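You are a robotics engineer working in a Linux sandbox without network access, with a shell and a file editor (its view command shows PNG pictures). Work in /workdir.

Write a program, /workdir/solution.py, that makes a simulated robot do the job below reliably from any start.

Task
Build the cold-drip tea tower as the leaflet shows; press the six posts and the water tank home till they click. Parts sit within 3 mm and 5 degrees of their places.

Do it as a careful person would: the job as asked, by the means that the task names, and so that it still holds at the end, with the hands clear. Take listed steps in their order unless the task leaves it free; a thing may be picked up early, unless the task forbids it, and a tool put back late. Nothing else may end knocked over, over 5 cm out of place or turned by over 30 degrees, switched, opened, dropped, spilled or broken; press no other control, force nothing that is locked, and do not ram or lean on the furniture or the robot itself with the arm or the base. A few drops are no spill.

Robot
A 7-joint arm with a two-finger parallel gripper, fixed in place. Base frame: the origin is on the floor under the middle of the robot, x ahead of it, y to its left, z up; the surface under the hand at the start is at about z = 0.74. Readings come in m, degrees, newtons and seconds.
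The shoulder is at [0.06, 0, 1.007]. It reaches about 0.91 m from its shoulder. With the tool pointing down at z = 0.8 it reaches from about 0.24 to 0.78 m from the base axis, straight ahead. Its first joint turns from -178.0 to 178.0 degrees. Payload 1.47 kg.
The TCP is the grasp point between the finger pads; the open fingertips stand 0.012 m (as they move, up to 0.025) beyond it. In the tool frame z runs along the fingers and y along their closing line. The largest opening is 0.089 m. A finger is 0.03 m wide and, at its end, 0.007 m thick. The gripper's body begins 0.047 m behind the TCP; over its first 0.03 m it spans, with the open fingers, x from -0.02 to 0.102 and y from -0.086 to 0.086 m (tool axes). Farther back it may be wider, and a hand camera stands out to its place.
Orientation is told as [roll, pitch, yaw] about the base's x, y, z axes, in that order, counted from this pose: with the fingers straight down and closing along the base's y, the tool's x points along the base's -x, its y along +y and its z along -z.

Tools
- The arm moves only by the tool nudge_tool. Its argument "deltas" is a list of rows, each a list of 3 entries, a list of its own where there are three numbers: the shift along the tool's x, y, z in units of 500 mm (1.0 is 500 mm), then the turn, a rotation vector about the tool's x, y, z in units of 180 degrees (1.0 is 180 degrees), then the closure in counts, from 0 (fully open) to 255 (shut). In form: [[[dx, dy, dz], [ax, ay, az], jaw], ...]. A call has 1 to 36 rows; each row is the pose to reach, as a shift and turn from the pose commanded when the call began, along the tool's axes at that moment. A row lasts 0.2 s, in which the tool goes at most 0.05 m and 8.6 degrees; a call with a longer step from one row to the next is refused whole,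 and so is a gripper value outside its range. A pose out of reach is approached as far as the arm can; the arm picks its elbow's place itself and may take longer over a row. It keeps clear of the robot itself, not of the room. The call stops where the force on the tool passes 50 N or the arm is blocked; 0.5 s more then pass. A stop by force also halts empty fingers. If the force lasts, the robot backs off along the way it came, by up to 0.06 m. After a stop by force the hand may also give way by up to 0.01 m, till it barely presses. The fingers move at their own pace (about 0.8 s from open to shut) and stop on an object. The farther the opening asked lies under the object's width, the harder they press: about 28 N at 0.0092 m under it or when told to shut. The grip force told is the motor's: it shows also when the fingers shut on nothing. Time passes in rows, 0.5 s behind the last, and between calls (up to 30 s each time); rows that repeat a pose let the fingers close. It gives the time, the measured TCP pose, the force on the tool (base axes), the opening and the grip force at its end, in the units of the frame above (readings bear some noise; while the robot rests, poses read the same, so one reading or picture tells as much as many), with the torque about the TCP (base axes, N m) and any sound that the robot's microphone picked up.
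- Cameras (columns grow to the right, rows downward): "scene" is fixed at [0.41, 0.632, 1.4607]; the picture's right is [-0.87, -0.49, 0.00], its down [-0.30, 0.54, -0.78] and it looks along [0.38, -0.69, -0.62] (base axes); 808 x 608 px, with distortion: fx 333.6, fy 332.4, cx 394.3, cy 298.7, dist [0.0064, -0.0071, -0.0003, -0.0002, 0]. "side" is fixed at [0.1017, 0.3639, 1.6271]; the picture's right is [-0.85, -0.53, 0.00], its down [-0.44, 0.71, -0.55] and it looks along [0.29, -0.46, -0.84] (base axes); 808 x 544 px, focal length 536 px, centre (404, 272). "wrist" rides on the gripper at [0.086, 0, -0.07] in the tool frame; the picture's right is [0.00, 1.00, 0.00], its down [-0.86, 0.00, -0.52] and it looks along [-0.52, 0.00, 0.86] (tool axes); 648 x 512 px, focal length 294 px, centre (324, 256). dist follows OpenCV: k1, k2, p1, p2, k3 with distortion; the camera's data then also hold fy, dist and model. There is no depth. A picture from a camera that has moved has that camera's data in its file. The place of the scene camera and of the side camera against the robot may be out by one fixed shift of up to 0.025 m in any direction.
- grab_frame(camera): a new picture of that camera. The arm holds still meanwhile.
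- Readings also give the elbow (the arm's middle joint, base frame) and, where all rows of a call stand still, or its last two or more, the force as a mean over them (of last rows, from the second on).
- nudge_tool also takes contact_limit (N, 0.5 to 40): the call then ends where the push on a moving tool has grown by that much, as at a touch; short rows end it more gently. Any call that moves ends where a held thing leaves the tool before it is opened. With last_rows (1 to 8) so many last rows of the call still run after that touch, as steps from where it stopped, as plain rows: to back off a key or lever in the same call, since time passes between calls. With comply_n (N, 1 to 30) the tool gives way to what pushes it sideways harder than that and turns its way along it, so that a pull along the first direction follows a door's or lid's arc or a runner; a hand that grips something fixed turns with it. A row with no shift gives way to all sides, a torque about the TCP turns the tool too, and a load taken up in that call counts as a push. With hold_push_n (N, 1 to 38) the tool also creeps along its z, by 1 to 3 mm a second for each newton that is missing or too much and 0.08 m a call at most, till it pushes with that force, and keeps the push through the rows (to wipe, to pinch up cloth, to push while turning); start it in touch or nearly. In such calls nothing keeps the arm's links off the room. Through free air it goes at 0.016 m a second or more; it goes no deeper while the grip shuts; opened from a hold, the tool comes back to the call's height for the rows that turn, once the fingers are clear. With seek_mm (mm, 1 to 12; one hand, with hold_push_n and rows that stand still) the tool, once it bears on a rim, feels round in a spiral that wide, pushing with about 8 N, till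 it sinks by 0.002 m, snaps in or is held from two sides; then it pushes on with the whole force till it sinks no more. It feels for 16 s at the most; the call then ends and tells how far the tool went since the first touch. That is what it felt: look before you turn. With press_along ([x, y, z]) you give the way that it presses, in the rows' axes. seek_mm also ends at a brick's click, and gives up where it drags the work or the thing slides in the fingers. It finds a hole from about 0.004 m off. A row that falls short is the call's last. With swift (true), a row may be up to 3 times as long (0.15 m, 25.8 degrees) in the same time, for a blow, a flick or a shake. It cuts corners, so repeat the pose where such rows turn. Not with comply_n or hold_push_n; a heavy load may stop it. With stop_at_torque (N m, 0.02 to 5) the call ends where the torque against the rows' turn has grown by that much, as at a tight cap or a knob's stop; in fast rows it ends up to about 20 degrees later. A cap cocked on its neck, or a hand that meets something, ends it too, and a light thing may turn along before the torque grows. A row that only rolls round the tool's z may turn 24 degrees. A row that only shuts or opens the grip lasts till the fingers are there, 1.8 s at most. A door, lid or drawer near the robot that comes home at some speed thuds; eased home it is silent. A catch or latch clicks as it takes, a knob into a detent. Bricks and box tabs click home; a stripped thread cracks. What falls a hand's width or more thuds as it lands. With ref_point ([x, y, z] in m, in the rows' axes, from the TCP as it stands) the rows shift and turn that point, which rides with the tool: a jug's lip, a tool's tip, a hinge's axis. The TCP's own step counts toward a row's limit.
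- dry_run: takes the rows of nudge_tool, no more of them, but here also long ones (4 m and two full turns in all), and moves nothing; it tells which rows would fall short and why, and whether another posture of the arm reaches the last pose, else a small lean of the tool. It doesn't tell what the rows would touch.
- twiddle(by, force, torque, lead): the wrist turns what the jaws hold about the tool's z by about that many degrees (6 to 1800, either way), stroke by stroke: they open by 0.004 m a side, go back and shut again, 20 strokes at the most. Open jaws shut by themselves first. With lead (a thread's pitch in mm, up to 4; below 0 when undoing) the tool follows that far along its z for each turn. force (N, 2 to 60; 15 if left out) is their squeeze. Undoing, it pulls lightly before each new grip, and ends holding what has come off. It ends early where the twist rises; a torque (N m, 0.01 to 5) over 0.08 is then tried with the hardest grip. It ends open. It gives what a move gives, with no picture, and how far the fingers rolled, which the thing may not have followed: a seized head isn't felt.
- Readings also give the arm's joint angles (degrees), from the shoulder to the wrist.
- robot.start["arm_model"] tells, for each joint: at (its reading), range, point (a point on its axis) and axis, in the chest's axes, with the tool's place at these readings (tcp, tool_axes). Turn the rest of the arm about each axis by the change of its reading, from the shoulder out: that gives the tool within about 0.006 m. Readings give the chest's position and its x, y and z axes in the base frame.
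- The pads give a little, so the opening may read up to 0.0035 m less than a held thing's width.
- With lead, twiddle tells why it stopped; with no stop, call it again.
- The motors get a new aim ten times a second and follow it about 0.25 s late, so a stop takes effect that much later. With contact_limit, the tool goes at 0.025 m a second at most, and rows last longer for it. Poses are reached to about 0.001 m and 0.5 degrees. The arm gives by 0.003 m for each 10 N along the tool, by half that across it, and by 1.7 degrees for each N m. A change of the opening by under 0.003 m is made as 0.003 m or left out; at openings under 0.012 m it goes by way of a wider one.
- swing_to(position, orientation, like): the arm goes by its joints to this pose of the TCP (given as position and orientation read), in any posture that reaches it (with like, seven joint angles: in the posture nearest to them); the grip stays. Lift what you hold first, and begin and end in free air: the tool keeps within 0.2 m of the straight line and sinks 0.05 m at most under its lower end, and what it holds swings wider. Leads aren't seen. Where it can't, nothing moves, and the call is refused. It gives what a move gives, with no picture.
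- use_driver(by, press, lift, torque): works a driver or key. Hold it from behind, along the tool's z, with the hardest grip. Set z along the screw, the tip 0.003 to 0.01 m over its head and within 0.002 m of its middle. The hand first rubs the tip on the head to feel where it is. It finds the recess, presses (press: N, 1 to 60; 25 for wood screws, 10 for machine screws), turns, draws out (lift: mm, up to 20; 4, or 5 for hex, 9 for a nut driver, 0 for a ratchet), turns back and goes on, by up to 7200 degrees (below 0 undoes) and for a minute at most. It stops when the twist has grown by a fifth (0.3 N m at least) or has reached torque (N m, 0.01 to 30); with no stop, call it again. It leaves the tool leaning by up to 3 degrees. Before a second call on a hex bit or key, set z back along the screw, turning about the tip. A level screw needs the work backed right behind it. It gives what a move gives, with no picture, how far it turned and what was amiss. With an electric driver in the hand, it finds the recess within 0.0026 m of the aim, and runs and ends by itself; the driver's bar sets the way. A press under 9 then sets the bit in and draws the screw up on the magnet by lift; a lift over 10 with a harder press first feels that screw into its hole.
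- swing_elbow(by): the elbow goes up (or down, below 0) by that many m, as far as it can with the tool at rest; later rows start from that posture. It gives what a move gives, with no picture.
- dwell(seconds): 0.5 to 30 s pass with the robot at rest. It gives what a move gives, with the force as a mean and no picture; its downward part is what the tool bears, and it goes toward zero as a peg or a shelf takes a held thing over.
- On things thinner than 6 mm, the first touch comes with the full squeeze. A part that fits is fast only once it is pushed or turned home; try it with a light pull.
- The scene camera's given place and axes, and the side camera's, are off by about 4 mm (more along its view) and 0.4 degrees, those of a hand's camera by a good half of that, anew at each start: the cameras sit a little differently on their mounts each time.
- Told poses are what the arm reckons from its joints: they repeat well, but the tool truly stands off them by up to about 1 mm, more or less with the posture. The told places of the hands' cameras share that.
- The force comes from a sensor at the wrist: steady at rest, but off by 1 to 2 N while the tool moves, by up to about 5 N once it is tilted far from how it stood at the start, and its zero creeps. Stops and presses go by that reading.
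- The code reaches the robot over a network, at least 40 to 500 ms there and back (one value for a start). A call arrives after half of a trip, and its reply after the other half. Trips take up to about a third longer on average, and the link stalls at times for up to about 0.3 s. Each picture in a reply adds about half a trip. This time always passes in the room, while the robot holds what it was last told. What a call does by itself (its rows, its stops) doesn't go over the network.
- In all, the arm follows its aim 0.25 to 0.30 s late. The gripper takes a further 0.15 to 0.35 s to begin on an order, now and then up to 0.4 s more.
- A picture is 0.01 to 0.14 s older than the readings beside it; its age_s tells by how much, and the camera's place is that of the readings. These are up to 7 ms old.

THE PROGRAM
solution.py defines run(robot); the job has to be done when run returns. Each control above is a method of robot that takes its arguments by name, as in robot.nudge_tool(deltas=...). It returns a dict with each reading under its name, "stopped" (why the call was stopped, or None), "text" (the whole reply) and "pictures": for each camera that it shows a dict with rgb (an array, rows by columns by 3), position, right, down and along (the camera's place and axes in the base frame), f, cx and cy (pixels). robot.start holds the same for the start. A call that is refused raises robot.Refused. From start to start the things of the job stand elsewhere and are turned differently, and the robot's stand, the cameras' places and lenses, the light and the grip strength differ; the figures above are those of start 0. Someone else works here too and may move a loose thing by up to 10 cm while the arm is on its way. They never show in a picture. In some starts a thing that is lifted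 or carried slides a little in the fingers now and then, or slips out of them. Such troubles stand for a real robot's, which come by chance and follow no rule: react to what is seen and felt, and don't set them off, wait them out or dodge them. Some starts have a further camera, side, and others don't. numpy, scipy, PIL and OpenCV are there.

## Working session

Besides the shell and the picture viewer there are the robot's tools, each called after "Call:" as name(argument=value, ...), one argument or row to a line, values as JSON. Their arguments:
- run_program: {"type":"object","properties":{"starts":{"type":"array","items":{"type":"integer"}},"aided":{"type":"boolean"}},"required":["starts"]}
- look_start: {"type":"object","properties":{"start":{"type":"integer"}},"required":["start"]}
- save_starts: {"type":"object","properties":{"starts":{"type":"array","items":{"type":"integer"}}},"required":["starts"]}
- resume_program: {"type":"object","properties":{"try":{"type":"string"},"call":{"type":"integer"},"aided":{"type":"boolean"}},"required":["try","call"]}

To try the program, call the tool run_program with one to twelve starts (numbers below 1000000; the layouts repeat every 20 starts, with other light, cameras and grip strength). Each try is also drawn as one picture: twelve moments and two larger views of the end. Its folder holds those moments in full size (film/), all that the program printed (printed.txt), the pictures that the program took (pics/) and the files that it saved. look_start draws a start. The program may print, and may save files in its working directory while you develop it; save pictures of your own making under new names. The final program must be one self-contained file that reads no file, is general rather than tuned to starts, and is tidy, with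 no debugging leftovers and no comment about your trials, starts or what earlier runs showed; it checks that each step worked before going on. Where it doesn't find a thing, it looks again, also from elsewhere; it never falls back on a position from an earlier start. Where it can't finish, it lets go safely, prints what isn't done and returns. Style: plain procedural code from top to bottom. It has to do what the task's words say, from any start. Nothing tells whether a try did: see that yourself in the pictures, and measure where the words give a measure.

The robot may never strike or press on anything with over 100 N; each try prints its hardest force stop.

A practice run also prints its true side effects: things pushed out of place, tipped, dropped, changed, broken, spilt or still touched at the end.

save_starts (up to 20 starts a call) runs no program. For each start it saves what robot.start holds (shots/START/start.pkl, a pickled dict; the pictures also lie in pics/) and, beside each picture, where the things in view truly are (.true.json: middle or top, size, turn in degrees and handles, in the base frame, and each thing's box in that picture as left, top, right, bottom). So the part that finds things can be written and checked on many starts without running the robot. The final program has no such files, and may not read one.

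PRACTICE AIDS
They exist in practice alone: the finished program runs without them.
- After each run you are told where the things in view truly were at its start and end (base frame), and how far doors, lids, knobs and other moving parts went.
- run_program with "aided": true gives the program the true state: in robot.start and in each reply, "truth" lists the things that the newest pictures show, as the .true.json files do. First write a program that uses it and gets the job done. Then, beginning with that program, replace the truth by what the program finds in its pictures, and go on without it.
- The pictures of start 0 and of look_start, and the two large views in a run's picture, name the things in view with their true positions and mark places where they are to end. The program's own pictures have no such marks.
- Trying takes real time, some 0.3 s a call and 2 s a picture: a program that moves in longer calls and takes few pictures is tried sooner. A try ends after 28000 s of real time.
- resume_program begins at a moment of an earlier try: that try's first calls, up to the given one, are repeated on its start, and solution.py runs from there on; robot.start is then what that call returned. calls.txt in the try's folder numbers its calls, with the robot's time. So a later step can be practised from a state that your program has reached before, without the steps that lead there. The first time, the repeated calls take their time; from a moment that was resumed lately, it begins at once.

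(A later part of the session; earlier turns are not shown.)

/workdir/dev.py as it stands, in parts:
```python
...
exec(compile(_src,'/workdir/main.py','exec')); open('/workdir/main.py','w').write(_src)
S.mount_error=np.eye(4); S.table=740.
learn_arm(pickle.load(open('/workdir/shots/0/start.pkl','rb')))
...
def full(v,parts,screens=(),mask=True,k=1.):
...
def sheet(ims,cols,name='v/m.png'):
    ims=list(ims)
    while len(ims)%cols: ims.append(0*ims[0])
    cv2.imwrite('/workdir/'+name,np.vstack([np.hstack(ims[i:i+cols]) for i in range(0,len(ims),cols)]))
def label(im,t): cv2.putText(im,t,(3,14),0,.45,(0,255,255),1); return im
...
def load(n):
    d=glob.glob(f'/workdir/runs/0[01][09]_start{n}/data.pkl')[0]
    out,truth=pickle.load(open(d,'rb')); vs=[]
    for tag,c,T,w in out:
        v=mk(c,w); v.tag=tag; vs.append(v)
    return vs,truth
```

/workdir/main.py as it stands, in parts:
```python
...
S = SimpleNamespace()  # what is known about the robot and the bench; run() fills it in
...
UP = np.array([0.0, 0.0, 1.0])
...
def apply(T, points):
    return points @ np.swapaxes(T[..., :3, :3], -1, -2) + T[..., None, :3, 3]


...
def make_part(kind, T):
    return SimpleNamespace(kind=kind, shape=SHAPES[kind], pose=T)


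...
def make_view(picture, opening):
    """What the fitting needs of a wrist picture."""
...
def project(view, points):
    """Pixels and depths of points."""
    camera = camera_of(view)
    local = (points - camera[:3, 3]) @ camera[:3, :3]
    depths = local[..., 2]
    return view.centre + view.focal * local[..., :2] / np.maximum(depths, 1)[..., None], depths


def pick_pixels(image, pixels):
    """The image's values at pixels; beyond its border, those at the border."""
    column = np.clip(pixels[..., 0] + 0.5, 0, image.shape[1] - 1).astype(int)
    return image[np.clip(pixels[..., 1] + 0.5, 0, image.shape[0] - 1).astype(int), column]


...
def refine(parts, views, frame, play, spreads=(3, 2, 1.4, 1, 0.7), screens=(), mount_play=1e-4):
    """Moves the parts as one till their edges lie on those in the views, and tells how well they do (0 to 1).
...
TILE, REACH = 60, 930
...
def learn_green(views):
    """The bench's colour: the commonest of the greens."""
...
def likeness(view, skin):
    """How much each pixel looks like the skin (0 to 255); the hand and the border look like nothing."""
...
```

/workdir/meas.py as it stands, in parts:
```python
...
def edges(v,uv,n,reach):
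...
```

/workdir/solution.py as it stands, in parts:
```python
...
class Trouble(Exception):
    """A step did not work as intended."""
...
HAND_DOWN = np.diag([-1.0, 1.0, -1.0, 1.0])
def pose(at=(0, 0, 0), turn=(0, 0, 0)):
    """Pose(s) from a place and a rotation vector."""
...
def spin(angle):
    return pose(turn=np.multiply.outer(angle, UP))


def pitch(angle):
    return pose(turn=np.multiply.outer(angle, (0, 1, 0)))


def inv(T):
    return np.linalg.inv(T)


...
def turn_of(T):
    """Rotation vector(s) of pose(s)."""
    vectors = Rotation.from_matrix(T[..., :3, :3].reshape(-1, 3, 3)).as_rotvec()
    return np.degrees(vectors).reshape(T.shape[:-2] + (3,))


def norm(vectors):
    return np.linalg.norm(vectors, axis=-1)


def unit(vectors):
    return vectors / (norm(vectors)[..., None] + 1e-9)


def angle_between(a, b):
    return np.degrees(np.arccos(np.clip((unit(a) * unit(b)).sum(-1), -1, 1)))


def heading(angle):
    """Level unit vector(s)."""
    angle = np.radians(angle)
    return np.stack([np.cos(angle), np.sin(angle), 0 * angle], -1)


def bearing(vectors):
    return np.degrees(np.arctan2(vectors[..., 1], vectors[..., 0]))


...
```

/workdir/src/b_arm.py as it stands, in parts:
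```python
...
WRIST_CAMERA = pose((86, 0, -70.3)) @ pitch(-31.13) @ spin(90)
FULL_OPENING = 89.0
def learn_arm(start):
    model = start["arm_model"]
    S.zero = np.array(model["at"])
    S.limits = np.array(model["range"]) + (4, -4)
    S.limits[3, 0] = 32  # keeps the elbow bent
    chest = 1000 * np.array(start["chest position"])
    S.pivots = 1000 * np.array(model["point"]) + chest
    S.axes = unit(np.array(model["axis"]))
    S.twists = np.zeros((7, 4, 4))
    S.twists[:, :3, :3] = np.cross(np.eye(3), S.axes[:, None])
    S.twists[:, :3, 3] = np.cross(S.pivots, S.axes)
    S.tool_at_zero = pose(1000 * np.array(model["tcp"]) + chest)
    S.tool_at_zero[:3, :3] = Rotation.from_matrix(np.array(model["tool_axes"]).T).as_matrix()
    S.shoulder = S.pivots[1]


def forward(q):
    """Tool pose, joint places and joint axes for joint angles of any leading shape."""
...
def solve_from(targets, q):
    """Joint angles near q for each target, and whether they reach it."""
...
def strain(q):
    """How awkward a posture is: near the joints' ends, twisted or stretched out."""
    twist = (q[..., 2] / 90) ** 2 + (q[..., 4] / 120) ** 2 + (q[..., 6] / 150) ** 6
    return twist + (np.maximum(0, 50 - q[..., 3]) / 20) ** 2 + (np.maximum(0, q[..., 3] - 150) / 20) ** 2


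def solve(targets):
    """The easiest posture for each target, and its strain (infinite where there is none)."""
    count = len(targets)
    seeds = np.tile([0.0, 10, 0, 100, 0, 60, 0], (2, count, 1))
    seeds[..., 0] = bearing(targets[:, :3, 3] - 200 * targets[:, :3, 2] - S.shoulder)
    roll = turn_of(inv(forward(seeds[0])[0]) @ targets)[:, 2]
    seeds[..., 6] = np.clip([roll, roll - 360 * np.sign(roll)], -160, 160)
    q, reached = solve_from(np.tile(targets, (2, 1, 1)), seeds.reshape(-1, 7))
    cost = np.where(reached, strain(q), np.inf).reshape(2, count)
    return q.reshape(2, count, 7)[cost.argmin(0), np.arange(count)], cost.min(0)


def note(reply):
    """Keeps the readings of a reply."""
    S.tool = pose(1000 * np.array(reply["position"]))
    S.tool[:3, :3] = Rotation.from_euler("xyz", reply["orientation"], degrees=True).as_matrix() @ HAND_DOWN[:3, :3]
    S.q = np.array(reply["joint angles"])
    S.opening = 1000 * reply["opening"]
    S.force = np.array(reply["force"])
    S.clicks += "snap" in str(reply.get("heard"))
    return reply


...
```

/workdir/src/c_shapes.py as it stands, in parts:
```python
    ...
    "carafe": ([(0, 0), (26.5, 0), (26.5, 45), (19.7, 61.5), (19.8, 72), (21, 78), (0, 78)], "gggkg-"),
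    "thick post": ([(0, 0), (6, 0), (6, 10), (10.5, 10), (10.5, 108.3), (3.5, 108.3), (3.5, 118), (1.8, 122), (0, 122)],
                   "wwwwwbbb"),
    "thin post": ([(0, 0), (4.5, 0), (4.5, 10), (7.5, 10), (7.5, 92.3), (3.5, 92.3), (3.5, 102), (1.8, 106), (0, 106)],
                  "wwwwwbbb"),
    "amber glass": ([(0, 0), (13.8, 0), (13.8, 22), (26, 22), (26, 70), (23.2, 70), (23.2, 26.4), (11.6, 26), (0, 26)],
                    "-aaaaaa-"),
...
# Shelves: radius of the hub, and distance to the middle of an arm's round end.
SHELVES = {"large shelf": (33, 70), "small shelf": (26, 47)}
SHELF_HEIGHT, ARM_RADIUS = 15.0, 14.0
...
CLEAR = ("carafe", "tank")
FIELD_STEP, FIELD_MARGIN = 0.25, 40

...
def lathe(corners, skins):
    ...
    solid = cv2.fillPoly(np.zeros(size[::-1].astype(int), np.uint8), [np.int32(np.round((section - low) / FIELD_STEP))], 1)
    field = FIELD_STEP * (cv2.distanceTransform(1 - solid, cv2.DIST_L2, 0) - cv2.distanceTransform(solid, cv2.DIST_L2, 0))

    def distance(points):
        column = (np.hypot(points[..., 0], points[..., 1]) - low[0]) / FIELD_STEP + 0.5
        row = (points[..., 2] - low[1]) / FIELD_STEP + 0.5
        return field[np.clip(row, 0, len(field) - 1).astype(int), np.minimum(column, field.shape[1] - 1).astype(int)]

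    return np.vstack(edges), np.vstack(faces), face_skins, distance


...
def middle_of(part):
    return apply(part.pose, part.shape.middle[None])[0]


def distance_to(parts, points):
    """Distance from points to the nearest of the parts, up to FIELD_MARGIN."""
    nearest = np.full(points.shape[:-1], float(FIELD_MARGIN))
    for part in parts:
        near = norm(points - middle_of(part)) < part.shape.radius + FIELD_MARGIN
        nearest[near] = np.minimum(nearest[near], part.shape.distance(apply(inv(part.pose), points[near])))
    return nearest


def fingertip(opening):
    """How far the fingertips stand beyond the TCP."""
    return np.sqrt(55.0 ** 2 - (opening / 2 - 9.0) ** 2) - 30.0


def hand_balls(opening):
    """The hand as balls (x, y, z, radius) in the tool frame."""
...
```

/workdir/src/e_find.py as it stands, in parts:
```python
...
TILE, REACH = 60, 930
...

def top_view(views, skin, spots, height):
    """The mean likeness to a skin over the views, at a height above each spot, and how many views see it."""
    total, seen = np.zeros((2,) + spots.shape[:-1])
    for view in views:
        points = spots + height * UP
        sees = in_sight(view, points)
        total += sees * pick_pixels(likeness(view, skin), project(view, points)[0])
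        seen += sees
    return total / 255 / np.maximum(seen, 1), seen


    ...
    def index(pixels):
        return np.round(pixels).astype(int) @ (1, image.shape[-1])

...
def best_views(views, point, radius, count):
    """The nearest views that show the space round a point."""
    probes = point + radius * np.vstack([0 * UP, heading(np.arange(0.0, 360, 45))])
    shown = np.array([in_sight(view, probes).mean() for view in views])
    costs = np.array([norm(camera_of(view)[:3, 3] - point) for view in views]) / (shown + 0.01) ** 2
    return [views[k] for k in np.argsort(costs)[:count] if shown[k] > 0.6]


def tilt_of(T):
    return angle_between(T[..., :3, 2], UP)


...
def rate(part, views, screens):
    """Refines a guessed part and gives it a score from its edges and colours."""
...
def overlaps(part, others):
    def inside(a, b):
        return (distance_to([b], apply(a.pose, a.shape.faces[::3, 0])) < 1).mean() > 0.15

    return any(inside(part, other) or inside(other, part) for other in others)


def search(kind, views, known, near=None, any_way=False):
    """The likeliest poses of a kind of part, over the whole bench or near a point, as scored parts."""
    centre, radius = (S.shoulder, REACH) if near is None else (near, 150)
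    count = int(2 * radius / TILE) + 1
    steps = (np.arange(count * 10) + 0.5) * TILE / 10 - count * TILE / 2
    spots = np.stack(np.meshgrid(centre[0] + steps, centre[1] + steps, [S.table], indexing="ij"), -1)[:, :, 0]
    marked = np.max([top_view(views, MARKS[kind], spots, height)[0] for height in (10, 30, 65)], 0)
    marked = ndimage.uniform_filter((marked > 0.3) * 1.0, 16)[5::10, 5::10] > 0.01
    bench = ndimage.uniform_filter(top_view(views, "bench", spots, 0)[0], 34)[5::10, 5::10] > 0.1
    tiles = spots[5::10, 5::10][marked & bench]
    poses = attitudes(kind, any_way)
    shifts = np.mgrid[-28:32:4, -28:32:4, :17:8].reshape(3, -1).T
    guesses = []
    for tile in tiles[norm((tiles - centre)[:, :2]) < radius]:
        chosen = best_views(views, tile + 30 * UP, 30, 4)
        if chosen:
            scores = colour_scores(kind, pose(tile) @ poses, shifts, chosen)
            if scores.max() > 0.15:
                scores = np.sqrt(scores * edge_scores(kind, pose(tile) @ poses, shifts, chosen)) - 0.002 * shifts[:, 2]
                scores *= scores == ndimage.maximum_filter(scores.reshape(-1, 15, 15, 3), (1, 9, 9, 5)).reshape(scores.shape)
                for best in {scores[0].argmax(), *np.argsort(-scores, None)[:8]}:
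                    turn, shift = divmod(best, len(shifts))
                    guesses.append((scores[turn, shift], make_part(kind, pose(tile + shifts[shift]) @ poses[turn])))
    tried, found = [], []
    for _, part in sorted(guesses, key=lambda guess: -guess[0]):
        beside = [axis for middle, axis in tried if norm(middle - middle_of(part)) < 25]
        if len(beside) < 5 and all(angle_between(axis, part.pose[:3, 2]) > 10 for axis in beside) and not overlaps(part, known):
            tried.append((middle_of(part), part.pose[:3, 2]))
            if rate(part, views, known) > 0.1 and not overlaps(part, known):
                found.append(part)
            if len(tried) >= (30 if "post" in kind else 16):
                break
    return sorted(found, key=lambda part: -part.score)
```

View /workdir/v/m.png

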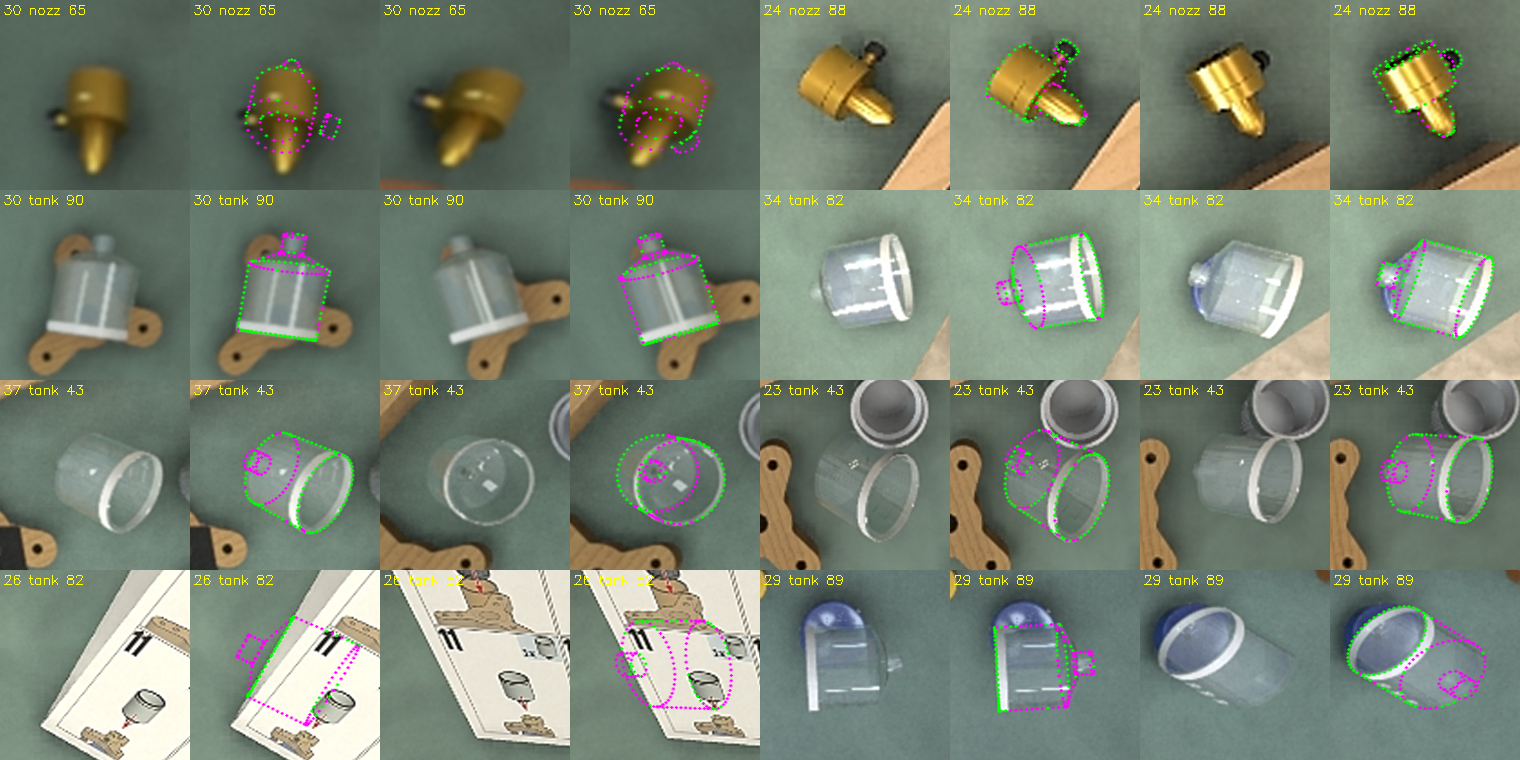

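```bash
cd /workdir; cat > src/f_room.py <<'E'


# ---------------------------------------------------------------- free space

CELL, LEVELS = 8, 42
MAST = np.array([-100.0, 190.0])  # the upright of the robot's own stand


def bench_spots(centre, count, step):
    """A square grid of points on the bench."""
    steps = (np.arange(count) - (count - 1) / 2) * step
    return np.stack(np.meshgrid(centre[0] + steps, centre[1] + steps, [S.table], indexing="ij"), -1)[:, :, 0]


def map_clutter(views, parts):
    """Maps what else stands on the bench: space is free where the bench or one of the parts shows behind it."""
    spots = bench_spots(S.shoulder, 2 * (REACH + 100) // CELL, CELL)
    heights = np.full(spots.shape[:2], LEVELS)
    for view in views:
        free = cv2.erode(np.uint8(likeness(view, "bench") > 100), np.ones((3, 3)))
        for part in parts:
            pixels, depths = project(view, apply(part.pose, part.shape.faces[:, 0]))
            for pixel, depth in zip(pixels[depths > 100].astype(int).tolist(), depths[depths > 100]):
                cv2.circle(free, pixel, int(5 * view.focal / depth + 2), 1, -1)
        free *= view.open
        for level in range(LEVELS):
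            left = heights > level
            heights[left] = np.where(pick_pixels(free, project(view, spots[left] + level * CELL * UP)[0]), level, heights[left])
    heights = ndimage.grey_opening(heights, 2)
    bare = ndimage.binary_opening(heights == 0, iterations=3)
    cells = np.indices(heights.shape) - len(heights) / 2
    behind_bench = np.any([bare[tuple((share * cells + len(heights) / 2).astype(int))] for share in np.arange(0.2, 1, 0.04)], 0)
    solid = np.arange(LEVELS + 10) < (heights * behind_bench)[..., None]
    S.clutter = CELL * (ndimage.distance_transform_edt(~solid) - ndimage.distance_transform_edt(solid))
    S.spots, S.room = spots, CELL * ndimage.distance_transform_edt(heights == 0)


def clutter_distance(points):
    cells = np.clip(np.round((points - S.spots[0, 0]) / CELL).astype(int), 0, np.array(S.clutter.shape) - 1)
    return S.clutter[cells[..., 0], cells[..., 1], cells[..., 2]] - CELL / 2
E
cat > a2.py <<'E'
from dev import *
GT=pickle.load(open('gt.pkl','rb'))
print(S.pivots,S.axes,S.zero,S.limits.T,S.tool_at_zero[:3,3])
ims=[]
for n in (30,32,33,35,37,39):
    vs,_=load(n); S.mount_error=GT[n][1]; learn_green(vs)
    f=[make_part(*a) for a in pickle.load(open(f'found{n}.pkl','rb'))]
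    t=time.time(); map_clutter(vs,f); print(time.time()-t)
    H=(S.clutter<0).sum(2)
    im=cv2.applyColorMap(np.uint8(H*6),cv2.COLORMAP_JET); im[H==0]=(60,60,60); im[S.room>0]=(0,0,0)
    im=cv2.resize(im,None,fx=3,fy=3,interpolation=0)
    for p in f:
        for q in (apply(p.pose,p.shape.edges[::4,0])-S.spots[0,0])/CELL*3+1: im[int(q[0]),int(q[1])]=255
    ims.append(label(im[::-1,::-1][:450].copy(),str(n)))
sheet(ims,2)
E
python a2.py
```

```text
[[  60.     0.  1007.1]
 [  60.     0.  1007.1]
 [  46.7   26.1 1298.6]
 [  70.7  -20.3 1303.9]
 [ 230.3 -329.7 1257.8]
 [ 230.3 -329.7 1257.8]
 [ 265.2 -397.3 1160.8]] [[ 0.    0.    1.  ]
 [ 0.89  0.45  0.  ]
 [-0.05  0.09  0.99]
 [ 0.89  0.46 -0.  ]
 [ 0.43 -0.83 -0.35]
 [ 0.89  0.46  0.  ]
 [ 0.   -0.   -1.  ]] [-62.99  -5.74   0.29 116.03   0.04  69.67 117.22] [[-171. -112. -171.   32. -171.  -91. -171.]
 [ 171.  114.  171.  177.  171.  174.  171.]] [ 265.2 -397.4 1011. ]
3.676313877105713
3.726780414581299
3.471766471862793
3.5592143535614014
3.5440120697021484
3.843674421310425
```

View /workdir/v/m.png

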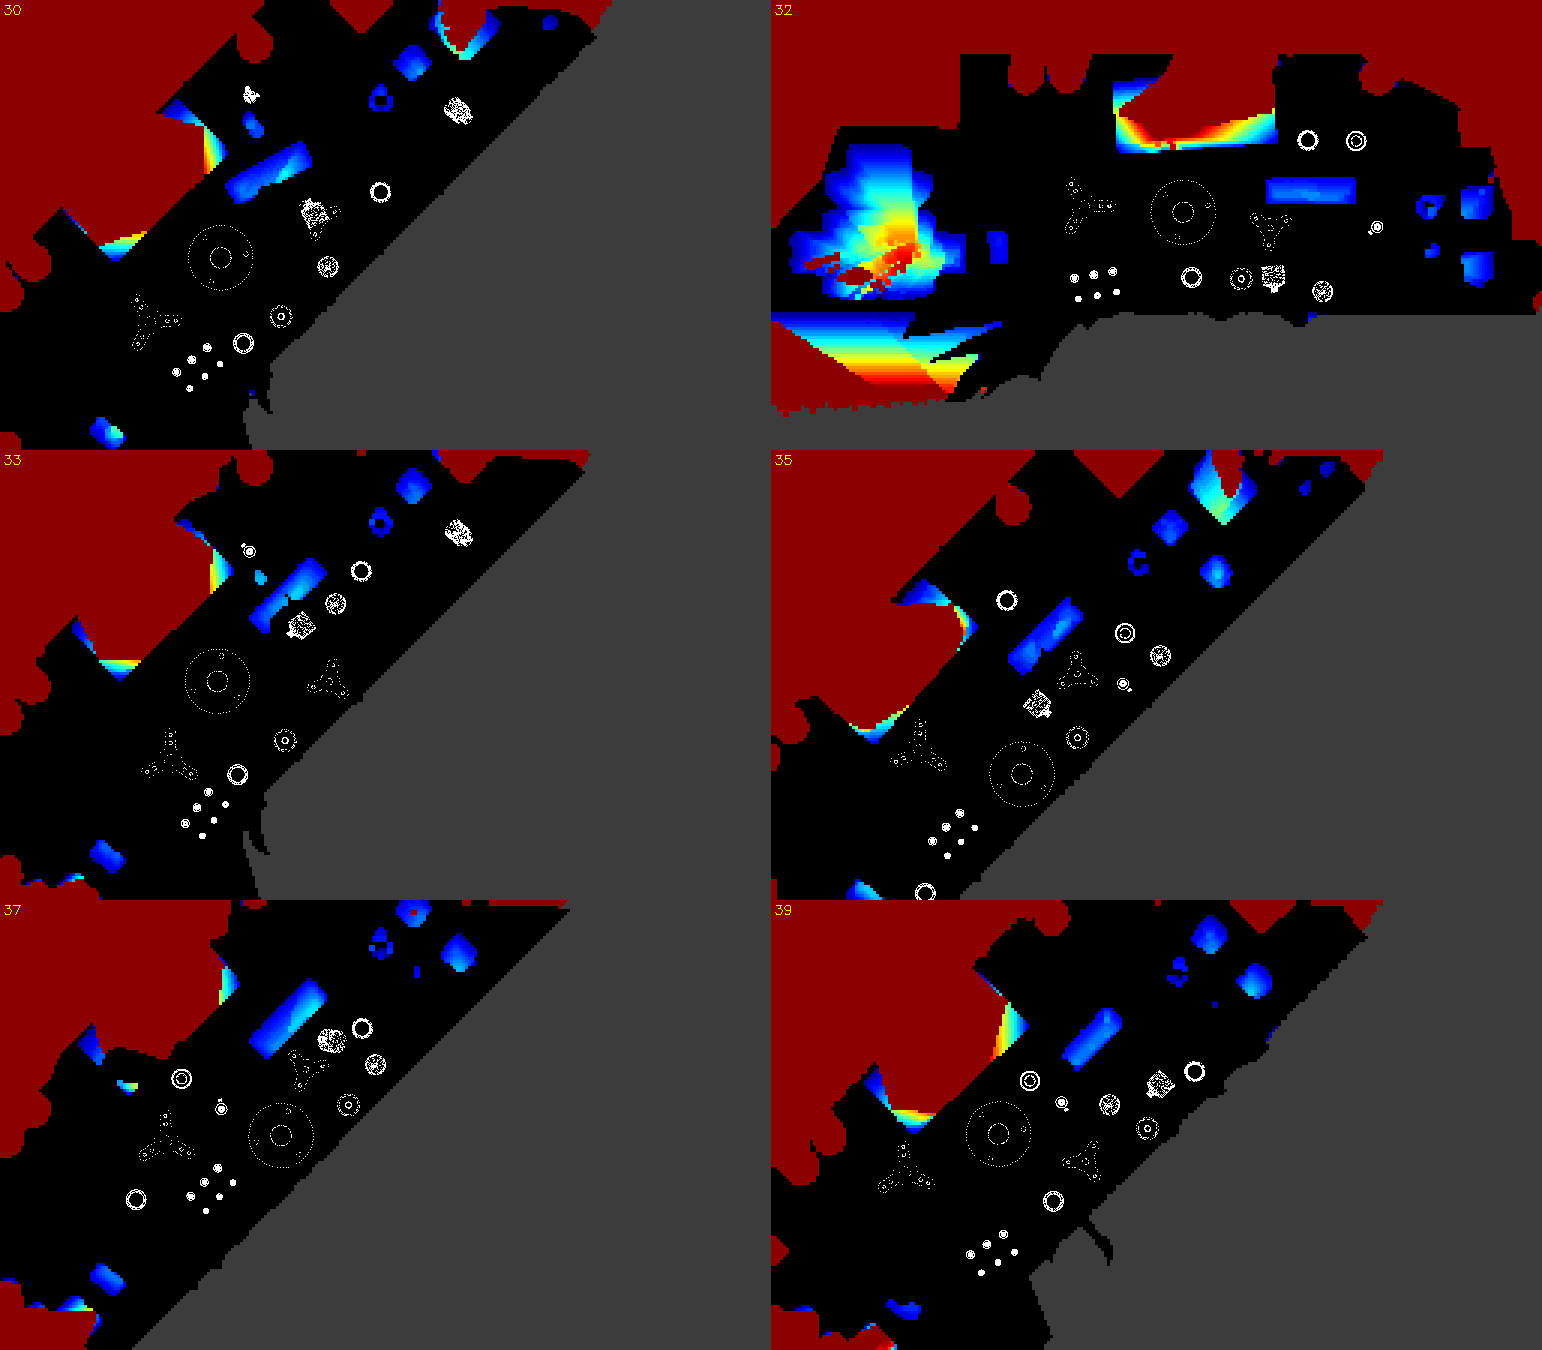

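```bash
cd /workdir; python - <<'E'
s=open('src/c_shapes.py').read()
s=s.replace("FIELD_STEP, FIELD_MARGIN = 0.25, 40","FIELD_STEP, FIELD_MARGIN = 0.25, 25")
a=s.index('    def distance(points):\n        column'); b=s.index('    return np.vstack(edges), np.vstack(faces), face_skins')
s=s[:a]+'''    def distance(points):
        cells = (np.stack([norm(points[..., :2]), points[..., 2]], -1) - low) / FIELD_STEP
        inner = np.clip(cells, 0, size - 2)
        return pick_pixels(field, inner) + FIELD_STEP * norm(cells - inner)

'''+s[b:]
a=s.index('def distance_to'); b=s.index('def fingertip')
s=s[:a]+'''def surface_of(part, count=None):
    return apply(part.pose, part.shape.faces[:count, 0])


def distance_to(parts, points, limit=5.0):
    """Distance from points to the nearest of the parts, up to a limit."""
    nearest = np.full(points.shape[:-1], limit)
    for part in parts:
        near = norm(points - middle_of(part)) < part.shape.radius + limit
        if near.any():
            nearest[near] = np.minimum(nearest[near], part.shape.distance(apply(inv(part.pose), points[near])))
    return nearest


'''+s[b:]
open('src/c_shapes.py','w').write(s)
s=open('src/b_arm.py').read()
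s=s[:s.index('def note')].rstrip()+'\n'
s=s.replace('''    seeds = np.tile([0.0, 10, 0, 100, 0, 60, 0], (2, count, 1))
    seeds[..., 0] = bearing(targets[:, :3, 3] - 200 * targets[:, :3, 2] - S.shoulder)
    roll = turn_of(inv(forward(seeds[0])[0]) @ targets)[:, 2]
    seeds[..., 6] = np.clip([roll, roll - 360 * np.sign(roll)], -160, 160)
    q, reached = solve_from(np.tile(targets, (2, 1, 1)), seeds.reshape(-1, 7))
    cost = np.where(reached, strain(q), np.inf).reshape(2, count)
    return q.reshape(2, count, 7)[cost.argmin(0), np.arange(count)], cost.min(0)''','''    seeds = np.tile([0.0, 10, 0, 100, 0, 60, 0], (3, count, 1))
    seeds[2, :, 5] = -30
    seeds[..., 0] = bearing(targets[:, :3, 3] - 200 * targets[:, :3, 2] - S.shoulder)
    for k, seed in enumerate(seeds):
        roll = bearing((inv(forward(seed)[0]) @ targets)[:, :3, 0])
        seed[:, 6] = np.clip(roll - 360 * np.sign(roll) * (k == 1), -160, 160)
    q, reached = solve_from(np.tile(targets, (3, 1, 1)), seeds.reshape(-1, 7))
    cost = np.where(reached, strain(q), np.inf).reshape(3, count)
    return q.reshape(3, count, 7)[cost.argmin(0), np.arange(count)], cost.min(0)''')
s=s.replace('''    S.shoulder = S.pivots[1]
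''','''    S.shoulder = S.pivots[1]
''')
open('src/b_arm.py','w').write(s)
s=open('src/e_find.py').read()
s=s.replace("apply(a.pose, a.shape.faces[::3, 0])","surface_of(a, 300)")
s=s.replace('''def top_view(views, skin, spots, height):
    """The mean likeness to a skin over the views, at a height above each spot, and how many views see it."""''','''def bench_spots(centre, count, step):
    """A square grid of points on the bench."""
    steps = (np.arange(count) - (count - 1) / 2) * step
    return np.stack(np.meshgrid(centre[0] + steps, centre[1] + steps, [S.table], indexing="ij"), -1)[:, :, 0]


def top_view(views, skin, spots, height):
    """The mean likeness to a skin over the views, at a height above each spot."""''')
s=s.replace("return total / 255 / np.maximum(seen, 1), seen","return total / 255 / np.maximum(seen, 1)")
s=s.replace('''    count = int(2 * radius / TILE) + 1
    steps = (np.arange(count * 10) + 0.5) * TILE / 10 - count * TILE / 2
    spots = np.stack(np.meshgrid(centre[0] + steps, centre[1] + steps, [S.table], indexing="ij"), -1)[:, :, 0]
''','''    spots = bench_spots(centre, 10 * (2 * radius // TILE + 1), TILE / 10)
''').replace("spots, height)[0] for","spots, height) for").replace('"bench", spots, 0)[0]','"bench", spots, 0)')
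s=s.replace('''def search(kind, views, known, near=None, any_way=False):
    """The likeliest poses of a kind of part, over the whole bench or near a point, as scored parts."""
    centre, radius = (S.shoulder, REACH) if near is None else (near, 150)
''','''def search(kind, views, known, centre, radius, any_way=False):
    """The likeliest poses of a kind of part within a radius of a point, as scored parts, the best first."""
''')
s=s.replace("    for _, part in sorted(guesses, key=lambda guess: -guess[0]):\n","    guesses.sort(key=lambda guess: -guess[0])\n    for _, part in guesses:\n")
open('src/e_find.py','w').write(s)
E
cat > src/f_room.py <<'E'


# ---------------------------------------------------------------- free space

CELL, LEVELS = 8, 42
MAST = np.array([-100.0, 190.0])  # the upright of the robot's own stand
BLOCKED = 100  # costs from here on mean that something would be touched


def map_clutter(views, parts):
    """Maps what else stands on the bench: space is free where the bench or one of the parts shows behind it."""
    spots = bench_spots(S.shoulder, 2 * (REACH + 100) // CELL, CELL)
    heights = np.full(spots.shape[:2], LEVELS)
    bare = np.minimum(*(distance_to(parts, spots + height * UP, 20.0) for height in (8, 28))) < 14
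    for view in views:
        free = cv2.erode(np.uint8(likeness(view, "bench") > 100), np.ones((3, 3)))
        bare |= pick_pixels(free, project(view, spots)[0]) > 0
        for part in parts:
            pixels, depths = project(view, surface_of(part))
            for pixel, depth in zip(pixels[depths > 100].astype(int).tolist(), depths[depths > 100]):
                cv2.circle(free, pixel, int(5 * view.focal / depth + 2), 1, -1)
        free *= view.open
        for level in range(LEVELS):
            left = heights > level
            clear = pick_pixels(free, project(view, spots[left] + level * CELL * UP)[0])
            heights[left] = np.where(clear, level, heights[left])
    heights = ndimage.grey_opening(np.maximum(heights, 2 * ~bare), 2)
    bench = ndimage.binary_opening(heights == 0, iterations=3)
    middle = len(heights) / 2
    on_the_way = [middle + share * (np.indices(heights.shape) - middle) for share in np.arange(0.2, 1, 0.04)]
    beyond_edge = np.any([bench[tuple(cells.astype(int))] for cells in on_the_way], 0)
    solid = np.arange(LEVELS + 10) < (heights * beyond_edge)[..., None]
    S.clutter = CELL * (ndimage.distance_transform_edt(~solid) - ndimage.distance_transform_edt(solid) - 0.5)
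    S.spots, S.room = spots, CELL * ndimage.distance_transform_edt(heights == 0)


def clutter_distance(points):
    if S.clutter is None:
        return np.full(points.shape[:-1], np.inf)
    cells = np.clip(np.round((points - S.spots[0, 0]) / CELL).astype(int), 0, np.array(S.clutter.shape) - 1)
    return S.clutter[cells[..., 0], cells[..., 1], cells[..., 2]]


def crowding(points, radii, parts):
    """Cost of sets of balls for coming near the bench, the parts, the clutter and the robot's own uprights."""
    def gap_cost(distances):
        gap = np.clip((distances - radii).min(-1), 0, 30)
        return (6 - gap / 5) / (gap + 2) + BLOCKED * (gap < 0.5)

    column = norm(points[..., :2] - S.shoulder[:2]) - 75 + 10 * np.maximum(0, points[..., 2] - S.shoulder[2] - 100)
    cost = gap_cost(np.minimum(column, norm(points[..., :2] - MAST) - 50))
    cost += BLOCKED * ((points[..., 2] - radii).min(-1) < S.table + 0.5)
    cost += np.minimum(15 - (clutter_distance(points) - radii).min(-1), 60).clip(0) ** 2 / 60
    for part in parts:
        cost += gap_cost(distance_to([part], points, np.max(radii) + 30.0))
    return cost


def arm_cost(q, parts):
    """Cost of postures for how near the forearm and the wrist come to things."""
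    _, pivots, axes = forward(q)
    elbow, wrist, flange = pivots[..., 3, :], pivots[..., 5, :], pivots[..., 6, :]
    points = [elbow, wrist, (wrist + flange) / 2] + [wrist - back * axes[..., 4, :] for back in (70, 140, 210, 280)]
    return crowding(np.stack(points, -2), np.array([70, 60, 55, 52, 52, 52, 55]), parts)


def hand_cost(tools, opening, parts, margin=0):
    """Cost of tool poses for how near the hand, and what it holds, come to things."""
    balls = hand_balls(opening)
    if S.held:
        balls = np.vstack([balls, np.insert(apply(S.grip, S.held.shape.faces[:120, 0]), 3, 2, axis=1)])
    return crowding(apply(tools, balls[:, :3]), balls[:, 3] + margin, parts)


def others_than(*some):
    return [part for part in S.parts if not any(part is one for one in some)]


def sight_cost(tools, point, parts):
    """1 for each tool pose from which the parts hide a point from the hand's camera, else 0."""
    rays = unit((tools @ WRIST_CAMERA)[:, None, :3, 3] - point)
    screens = [part for part in parts if part.kind not in CLEAR]
    return 1.0 * (distance_to(screens, point + np.arange(8, 200, 4)[:, None] * rays).min(1) < 1)
E
cat > src/g_move.py <<'E'


# ---------------------------------------------------------------- moving and looking

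def note(reply):
    """Keeps the readings of a reply, and notices when the held part is gone."""
    S.tool = pose(1000 * np.array(reply["position"]))
    S.tool[:3, :3] = Rotation.from_euler("xyz", reply["orientation"], degrees=True).as_matrix() @ HAND_DOWN[:3, :3]
    S.q = np.array(reply["joint angles"])
    S.opening = 1000 * reply["opening"]
    S.clicks += "snap" in str(reply.get("heard"))
    if S.held:
        S.held.pose = S.tool @ S.grip
        if S.opening < S.width - 7:
            part, S.held = S.held, None
            raise Trouble(f"the {part.kind} slipped out of the fingers")
    return reply


def move(target, step=30.0, rest=0, **options):
    """Moves the tool in a straight line, by at most step per row; tells why it was stopped, if it was."""
    change = inv(S.tool) @ target
    shift, turn = change[:3, 3], turn_of(change)
    count = int(np.clip(np.ceil(max(norm(shift) / step, norm(turn) / 6)), 1, 36 - rest))
    shares = np.minimum(np.arange(1, count + rest + 1) / count, 1)
    rows = [[(share * shift / 500).tolist(), (share * turn / 180).tolist(), S.jaw] for share in shares]
    return note(S.robot.nudge_tool(deltas=rows, **options))["stopped"]


def set_jaw(opening):
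    S.jaw = int(np.clip(255 * (1 - opening / FULL_OPENING), 0, 255))
    move(S.tool, rest=1)


def push(force, **options):
    """Pushes straight down with a force."""
    way = (-UP @ S.tool[:3, :3]).tolist()
    return move(S.tool, rest=5, hold_push_n=force, press_along=way, **options)


def settle(target):
    """Corrects what the arm fell short of the target."""
    for _ in range(4):
        off = inv(S.tool) @ target
        if norm(off[:3, 3]) < 0.35 and norm(turn_of(off)) < 0.25:
            break
        move(S.tool @ pose(0.7 * off[:3, 3], 0.7 * turn_of(off)))


def approach(target, way, stages, limit=6):
    """Feels its way to the target from the given distances along a direction; tells whether it touched something."""
    for distance in stages:
        stage = pose(distance * way) @ target
        if move(stage, step=max(1.5, norm(stage[:3, 3] - S.tool[:3, 3]) / 5), contact_limit=limit):
            return True
    return False


def swing(q):
    """Moves the joints straight to q."""
    target = forward(q)[0]
    angles = Rotation.from_matrix((target @ HAND_DOWN)[:3, :3]).as_euler("xyz", degrees=True)
    reply = S.robot.swing_to(position=(target[:3, 3] / 1000).tolist(), orientation=angles.tolist(), like=q.tolist())
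    if note(reply)["stopped"]:
        raise Trouble("the arm was stopped on its way")


def split(corners, step):
    """Postures along a path through the joint space, about step degrees apart."""
    postures = []
    for start, end in zip(corners, corners[1:]):
        count = int(np.ceil(np.abs((end - start) / (1, 1, 1, 1, 1.5, 1.5, 3)).max() / step))
        postures += list(np.linspace(start, end, count + 1)[1:])
    return np.array(postures or corners[-1:])


def raised(q, level):
    """The posture with the tool at a level or above it, drawn in as far as that takes."""
    tool = forward(q)[0]
    if tool[2, 3] > level - 20:
        return q
    inwards = -heading(bearing(tool[:3, 3] - S.shoulder))
    postures, reached = solve_from(pose((level - tool[2, 3]) * UP + np.arange(0, 300, 40)[:, None] * inwards) @ tool, q)
    return postures[reached.argmax()]


def path_cost(corners):
    """Cost of a path for its length, its height and its nearest approach to things."""
    postures, parts = split(corners, 2), others_than(S.held)
    tools = forward(postures)[0]
    margin = np.minimum(norm(tools[:, :3, 3] - tools[0, :3, 3]), norm(tools[:, :3, 3] - tools[-1, :3, 3]))
    crowded = hand_cost(tools, S.opening, parts, np.minimum(margin / 5, 15)[:, None]) + arm_cost(postures, parts)
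    return (crowded - max(crowded[0], crowded[-1])).max() + len(postures) / 100 + tools[:, 2, 3].mean() / 400


def travel(goal):
    """Takes the arm through free air to a posture."""
    for _ in range(3):
        levels = S.table + np.arange(60, 480, 45)
        paths = [[S.q, raised(S.q, level), raised(goal, level), goal] for level in levels]
        middle = np.array([(S.q[0] + goal[0]) / 2, -15, 0, 85, 0, 85, (S.q[6] + goal[6]) / 2])
        paths += [[*path[:2], middle, *path[2:]] for path in paths[2::3]]
        costs = [path_cost(path) for path in paths]
        for k in np.argsort(costs)[:4]:
            if costs[k] > BLOCKED / 2:
                raise Trouble("there is no free way for the arm")
            done = 0
            try:
                for posture in split(paths[k], 40):
                    swing(posture)
                    done += 1
                return
            except S.robot.Refused:
                if done:
                    break
    raise Trouble("the arm finds no way")


def snap():
    """A view from the hand's camera, once the arm has come to rest."""
    note(S.robot.dwell(seconds=0.5))
    return make_view(S.robot.grab_frame(camera="wrist")["pictures"]["wrist"], S.opening)


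def survey():
    """Views of the whole bench, from two rings of places above it."""
    inner = [(side, 480, 450, 15) for side in np.linspace(-85, 105, 9)]
    outer = [(side, 670, 420, 31) for side in np.linspace(-75, 95, 8)]
    views = []
    for side, radius, height, tilt in inner + outer[::-1] if S.q[0] < 10 else inner[::-1] + outer:
        camera = pose((*S.shoulder[:2], S.table + height) + radius * heading(side))
        q, cost = solve((camera @ spin(side + 180) @ pitch(tilt) @ HAND_DOWN @ pose(-WRIST_CAMERA[:3, 3]))[None])
        if cost[0] + hand_cost(forward(q)[0], S.opening, S.parts, 20)[0] < BLOCKED:
            try:
                travel(q[0])
            except Trouble:
                continue
            views.append(snap())
    return views


def look_at(point, parts, count=2, distance=220):
    """Close views of a point, from different sides and past the given parts."""
    turns = (spin(np.arange(0.0, 360, 15))[:, None] @ pitch(np.arange(-30.0, 76, 15))).reshape(-1, 4, 4) @ HAND_DOWN
    sight = pitch(-20)[:3, 2]
    turns = np.vstack([turns @ pose(-far * sight - WRIST_CAMERA[:3, 3]) for far in (distance, distance + 70)])
    tools, rays = pose(point) @ turns, turns[:, :3, :3] @ sight
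    q, costs = solve(tools)
    costs += ((angle_between(rays, -UP) - 32) / 20) ** 2 + 3 * sight_cost(tools, point, parts) + norm(turns[:, :3, 3]) / 70
    costs += hand_cost(tools, S.opening, others_than(S.held), 20) + arm_cost(q, others_than(S.held))
    views = []
    for _ in range(count + 3):
        best = (costs + np.abs((q - S.q) / (1, 1, 1, 1, 1, 1, 3)).max(1) / 100).argmin()
        if len(views) == count or costs[best] > BLOCKED:
            break
        try:
            travel(q[best])
            views.append(snap())
        except Trouble:
            costs[best] = np.inf
        costs += 4 * np.maximum(0, 1 - angle_between(rays, rays[best]) / 55)
    return views
E
cat > src/h_locate.py <<'E'


# ---------------------------------------------------------------- keeping track of the parts

SEARCH_ORDER = ("foot", "large shelf", "small shelf", "lid", "thick post", "thin post", "infuser", "nozzle", "tank",
                "dish", "amber glass", "carafe")
SURE = 0.55  # a score that nothing but the right part gets
GOOD = {"carafe": 0.42, "tank": 0.45, "amber glass": 0.5}  # scores that a close look must reach, if not SURE


def inspect(part, radius=130):
    """Takes a close look where the part should be and updates its pose and score; gives the views."""
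    others = others_than(part)
    views = look_at(middle_of(part), others, distance=max(220, 3.2 * part.shape.radius))
    before = middle_of(part)
    rate(part, views, others)
    for any_way in (False, True):
        if part.score < GOOD.get(part.kind, SURE) and views:
            for found in search(part.kind, views, others, before, radius, any_way)[:1]:
                if found.score > part.score:
                    part.pose, part.score = found.pose, found.score
    return views


def find(kind, views, any_way=False):
    """The part of a kind that the views show best, apart from those known already; doubts are settled by a close look."""
    guesses = []
    for guess in search(kind, views, S.parts, S.shoulder, REACH, any_way):
        if not overlaps(guess, guesses):
            guesses.append(guess)
    for guess in guesses[:4]:
        if guess.score < SURE:
            inspect(guess, 50)
        if guess.score >= GOOD.get(kind, SURE):
            return guess
    return max(guesses[:4], key=lambda guess: guess.score, default=None)


def calibrate(foot, views):
    """Finds the foot exactly, and with it the bench's height and how the camera sits on the hand."""
    views = look_at(middle_of(foot), [], 4, 270) + best_views(views, middle_of(foot), foot.shape.radius, 6)
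    for spreads in ((6, 4, 3, 2), (2, 1.4, 1, 0.7, 0.7)):
        fit = refine([foot], views, foot.pose, (8, 8, 8, 0.01, 0.01, 5), spreads, mount_play=np.repeat([3, 0.5], 3))
    if fit < 0.4:
        raise Trouble("the foot cannot be made out")
    S.table = foot.pose[2, 3]


def take_stock():
    """Finds all parts and maps the bench."""
    views = survey()
    learn_green(views)
    map_clutter(views, [])
    for kind in SEARCH_ORDER:
        for _ in range(3 if "post" in kind else 1):
            part = find(kind, views)
            if part is None:
                raise Trouble(f"the {kind} is not to be found")
            S.parts.append(part)
        if kind == "foot":
            calibrate(part, views)
    map_clutter(views, S.parts)
E
cat > src/z_test.py <<'E'


import pickle, time
LOG=[]
_snap=snap
def snap():
    note(S.robot.dwell(seconds=0.5)); r=S.robot.grab_frame(camera="wrist"); c=r["pictures"]["wrist"]
    v=make_view(c,S.opening); v.n=len(LOG); LOG.append(({k:x for k,x in c.items() if k!='rgb'},cv2.imencode('.png',c['rgb'])[1],S.opening,S.mount_error.copy())); return v
_inspect=inspect
def inspect(part,*a):
    s=getattr(part,'score',0); m=middle_of(part); t=time.time(); v=_inspect(part,*a)
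    print('inspect %s %.2f->%.2f moved %.1f tilt %.0f'%(part.kind,s,part.score,norm(m-middle_of(part)),tilt_of(part.pose)),middle_of(part).round(),[x.n for x in v],'%.0fs'%(time.time()-t),file=OUT,flush=True); return v
def run(robot):
    global OUT
    OUT=open('log.txt','w'); t=time.time()
    S.__dict__.update(robot=robot,clicks=0,held=None,parts=[],clutter=None,mount_error=np.eye(4),table=740.)
    learn_arm(robot.start); note(robot.start); set_jaw(14)
    try:
        take_stock(); print('stock',time.time()-t,S.table,S.mount_error[:3,3],turn_of(S.mount_error),file=OUT)
        for p in S.parts[1:]: inspect(p)
    finally:
        pickle.dump((LOG,[(p.kind,p.pose) for p in S.parts],S.mount_error,S.table),open('log.pkl','wb'))
    print('real time',time.time()-t)
E
cat > build.sh <<'E'
cd /workdir; cat src/[a-w]_*.py $1 > solution.py; python -m pyflakes solution.py 2>/dev/null; python -c "exec(open('solution.py').read())"
E
sed -i 's/^S.mount_error=np.eye(4); S.table=740./S.mount_error=np.eye(4); S.table=740.; S.held=None; S.clutter=None; S.parts=[]/' dev.py
sh build.sh src/z_test.py
```

```text
(no output)
```

Call:
run_program(
  starts=[50,46],
)

```text
start 50: the program ran to its end; ended at 521 s after 271 calls; force stops 0; side effects: none; picture: runs/011_start50/film.png
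truly, at the start (base frame, m): tower foot middle [0.403, 0.441, 0.751], turned 68.0 degrees; small carafe middle [0.174, 0.38, 0.779], turned -25.0 degrees; large oak shelf middle [0.247, 0.638, 0.747], turned -58.0 degrees; amber brewing glass middle [0.74, 0.342, 0.765], turned -55.0 degrees; steel infuser middle [0.577, 0.014, 0.763], turned -53.0 degrees; drip dish middle [0.378, 0.155, 0.748], turned -67.0 degrees; small oak shelf middle [0.517, 0.189, 0.747], turned -40.0 degrees; drip nozzle middle [0.823, 0.363, 0.753], turned 109.0 degrees; tank lid middle [0.246, 0.28, 0.753], turned -174.0 degrees; thick post middle [0.098, 0.558, 0.808], turned -51.0 degrees; thick post middle [0.13, 0.517, 0.808], turned -51.0 degrees; thick post middle [0.163, 0.477, 0.808], turned -51.0 degrees; thin post middle [0.054, 0.523, 0.8], turned -51.0 degrees; thin post middle [0.087, 0.483, 0.8], turned -51.0 degrees; thin post middle [0.119, 0.442, 0.8], turned -51.0 degrees; water tank middle [0.524, 0.194, 0.784], turned -4.0 degrees
truly, at the end (base frame, m): tower foot middle [0.403, 0.441, 0.751], turned 68.0 degrees; small carafe middle [0.174, 0.38, 0.779], turned -25.0 degrees; large oak shelf middle [0.247, 0.638, 0.747], turned -58.0 degrees; amber brewing glass middle [0.74, 0.342, 0.765], turned -55.0 degrees; steel infuser middle [0.577, 0.014, 0.763], turned -53.0 degrees; drip dish middle [0.378, 0.155, 0.748], turned -67.0 degrees; small oak shelf middle [0.517, 0.189, 0.747], turned -40.0 degrees; drip nozzle middle [0.823, 0.363, 0.753], turned 109.0 degrees; tank lid middle [0.246, 0.28, 0.753], turned -174.0 degrees; thick post middle [0.098, 0.558, 0.808], turned -51.0 degrees; thick post middle [0.13, 0.517, 0.808], turned -51.0 degrees; thick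 post middle [0.163, 0.477, 0.808], turned -51.0 degrees; thin post middle [0.054, 0.523, 0.8], turned -51.0 degrees; thin post middle [0.087, 0.483, 0.8], turned -51.0 degrees; thin post middle [0.119, 0.442, 0.8], turned -51.0 degrees; water tank middle [0.524, 0.194, 0.784], turned -4.0 degrees
real time 380.7481644153595

start 46: the program ran to its end; ended at 393 s after 227 calls; force stops 0; side effects: none; picture: runs/011_start46/film.png
truly, at the start (base frame, m): tower foot middle [0.417, 0.422, 0.751], turned -53.0 degrees; small carafe middle [0.234, 0.328, 0.779], turned -58.0 degrees; large oak shelf middle [0.321, 0.663, 0.747], turned -127.0 degrees; amber brewing glass middle [0.423, 0.219, 0.775], turned 102.0 degrees; steel infuser middle [0.875, 0.228, 0.763], turned 44.0 degrees; drip dish middle [0.537, 0.086, 0.748], turned 105.0 degrees; small oak shelf middle [0.678, 0.07, 0.747], turned 135.0 degrees; drip nozzle middle [0.774, 0.348, 0.761], turned 39.0 degrees; tank lid middle [0.56, 0.252, 0.753], turned -123.0 degrees; thick post middle [0.119, 0.556, 0.808], turned -32.0 degrees; thick post middle [0.163, 0.529, 0.808], turned -32.0 degrees; thick post middle [0.207, 0.502, 0.808], turned -32.0 degrees; thin post middle [0.089, 0.509, 0.8], turned -32.0 degrees; thin post middle [0.134, 0.481, 0.8], turned -32.0 degrees; thin post middle [0.178, 0.454, 0.8], turned -32.0 degrees; water tank middle [0.629, 0.166, 0.769], turned 110.0 degrees
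truly, at the end (base frame, m): tower foot middle [0.417, 0.422, 0.751], turned -53.0 degrees; small carafe middle [0.234, 0.328, 0.779], turned -58.0 degrees; large oak shelf middle [0.321, 0.663, 0.747], turned -127.0 degrees; amber brewing glass middle [0.423, 0.219, 0.775], turned 102.0 degrees; steel infuser middle [0.875, 0.228, 0.763], turned 44.0 degrees; drip dish middle [0.537, 0.086, 0.748], turned 105.0 degrees; small oak shelf middle [0.678, 0.07, 0.747], turned 135.0 degrees; drip nozzle middle [0.774, 0.348, 0.761], turned 39.0 degrees; tank lid middle [0.56, 0.252, 0.753], turned -123.0 degrees; thick post middle [0.119, 0.556, 0.808], turned -32.0 degrees; thick post middle [0.163, 0.529, 0.808], turned -32.0 degrees; thick post middle [0.207, 0.502, 0.808], turned -32.0 degrees; thin post middle [0.089, 0.509, 0.8], turned -32.0 degrees; thin post middle [0.134, 0.481, 0.8], turned -32.0 degrees; thin post middle [0.178, 0.454, 0.8], turned -32.0 degrees; water tank middle [0.629, 0.166, 0.769], turned 110.0 degrees
real time 314.904447555542
```

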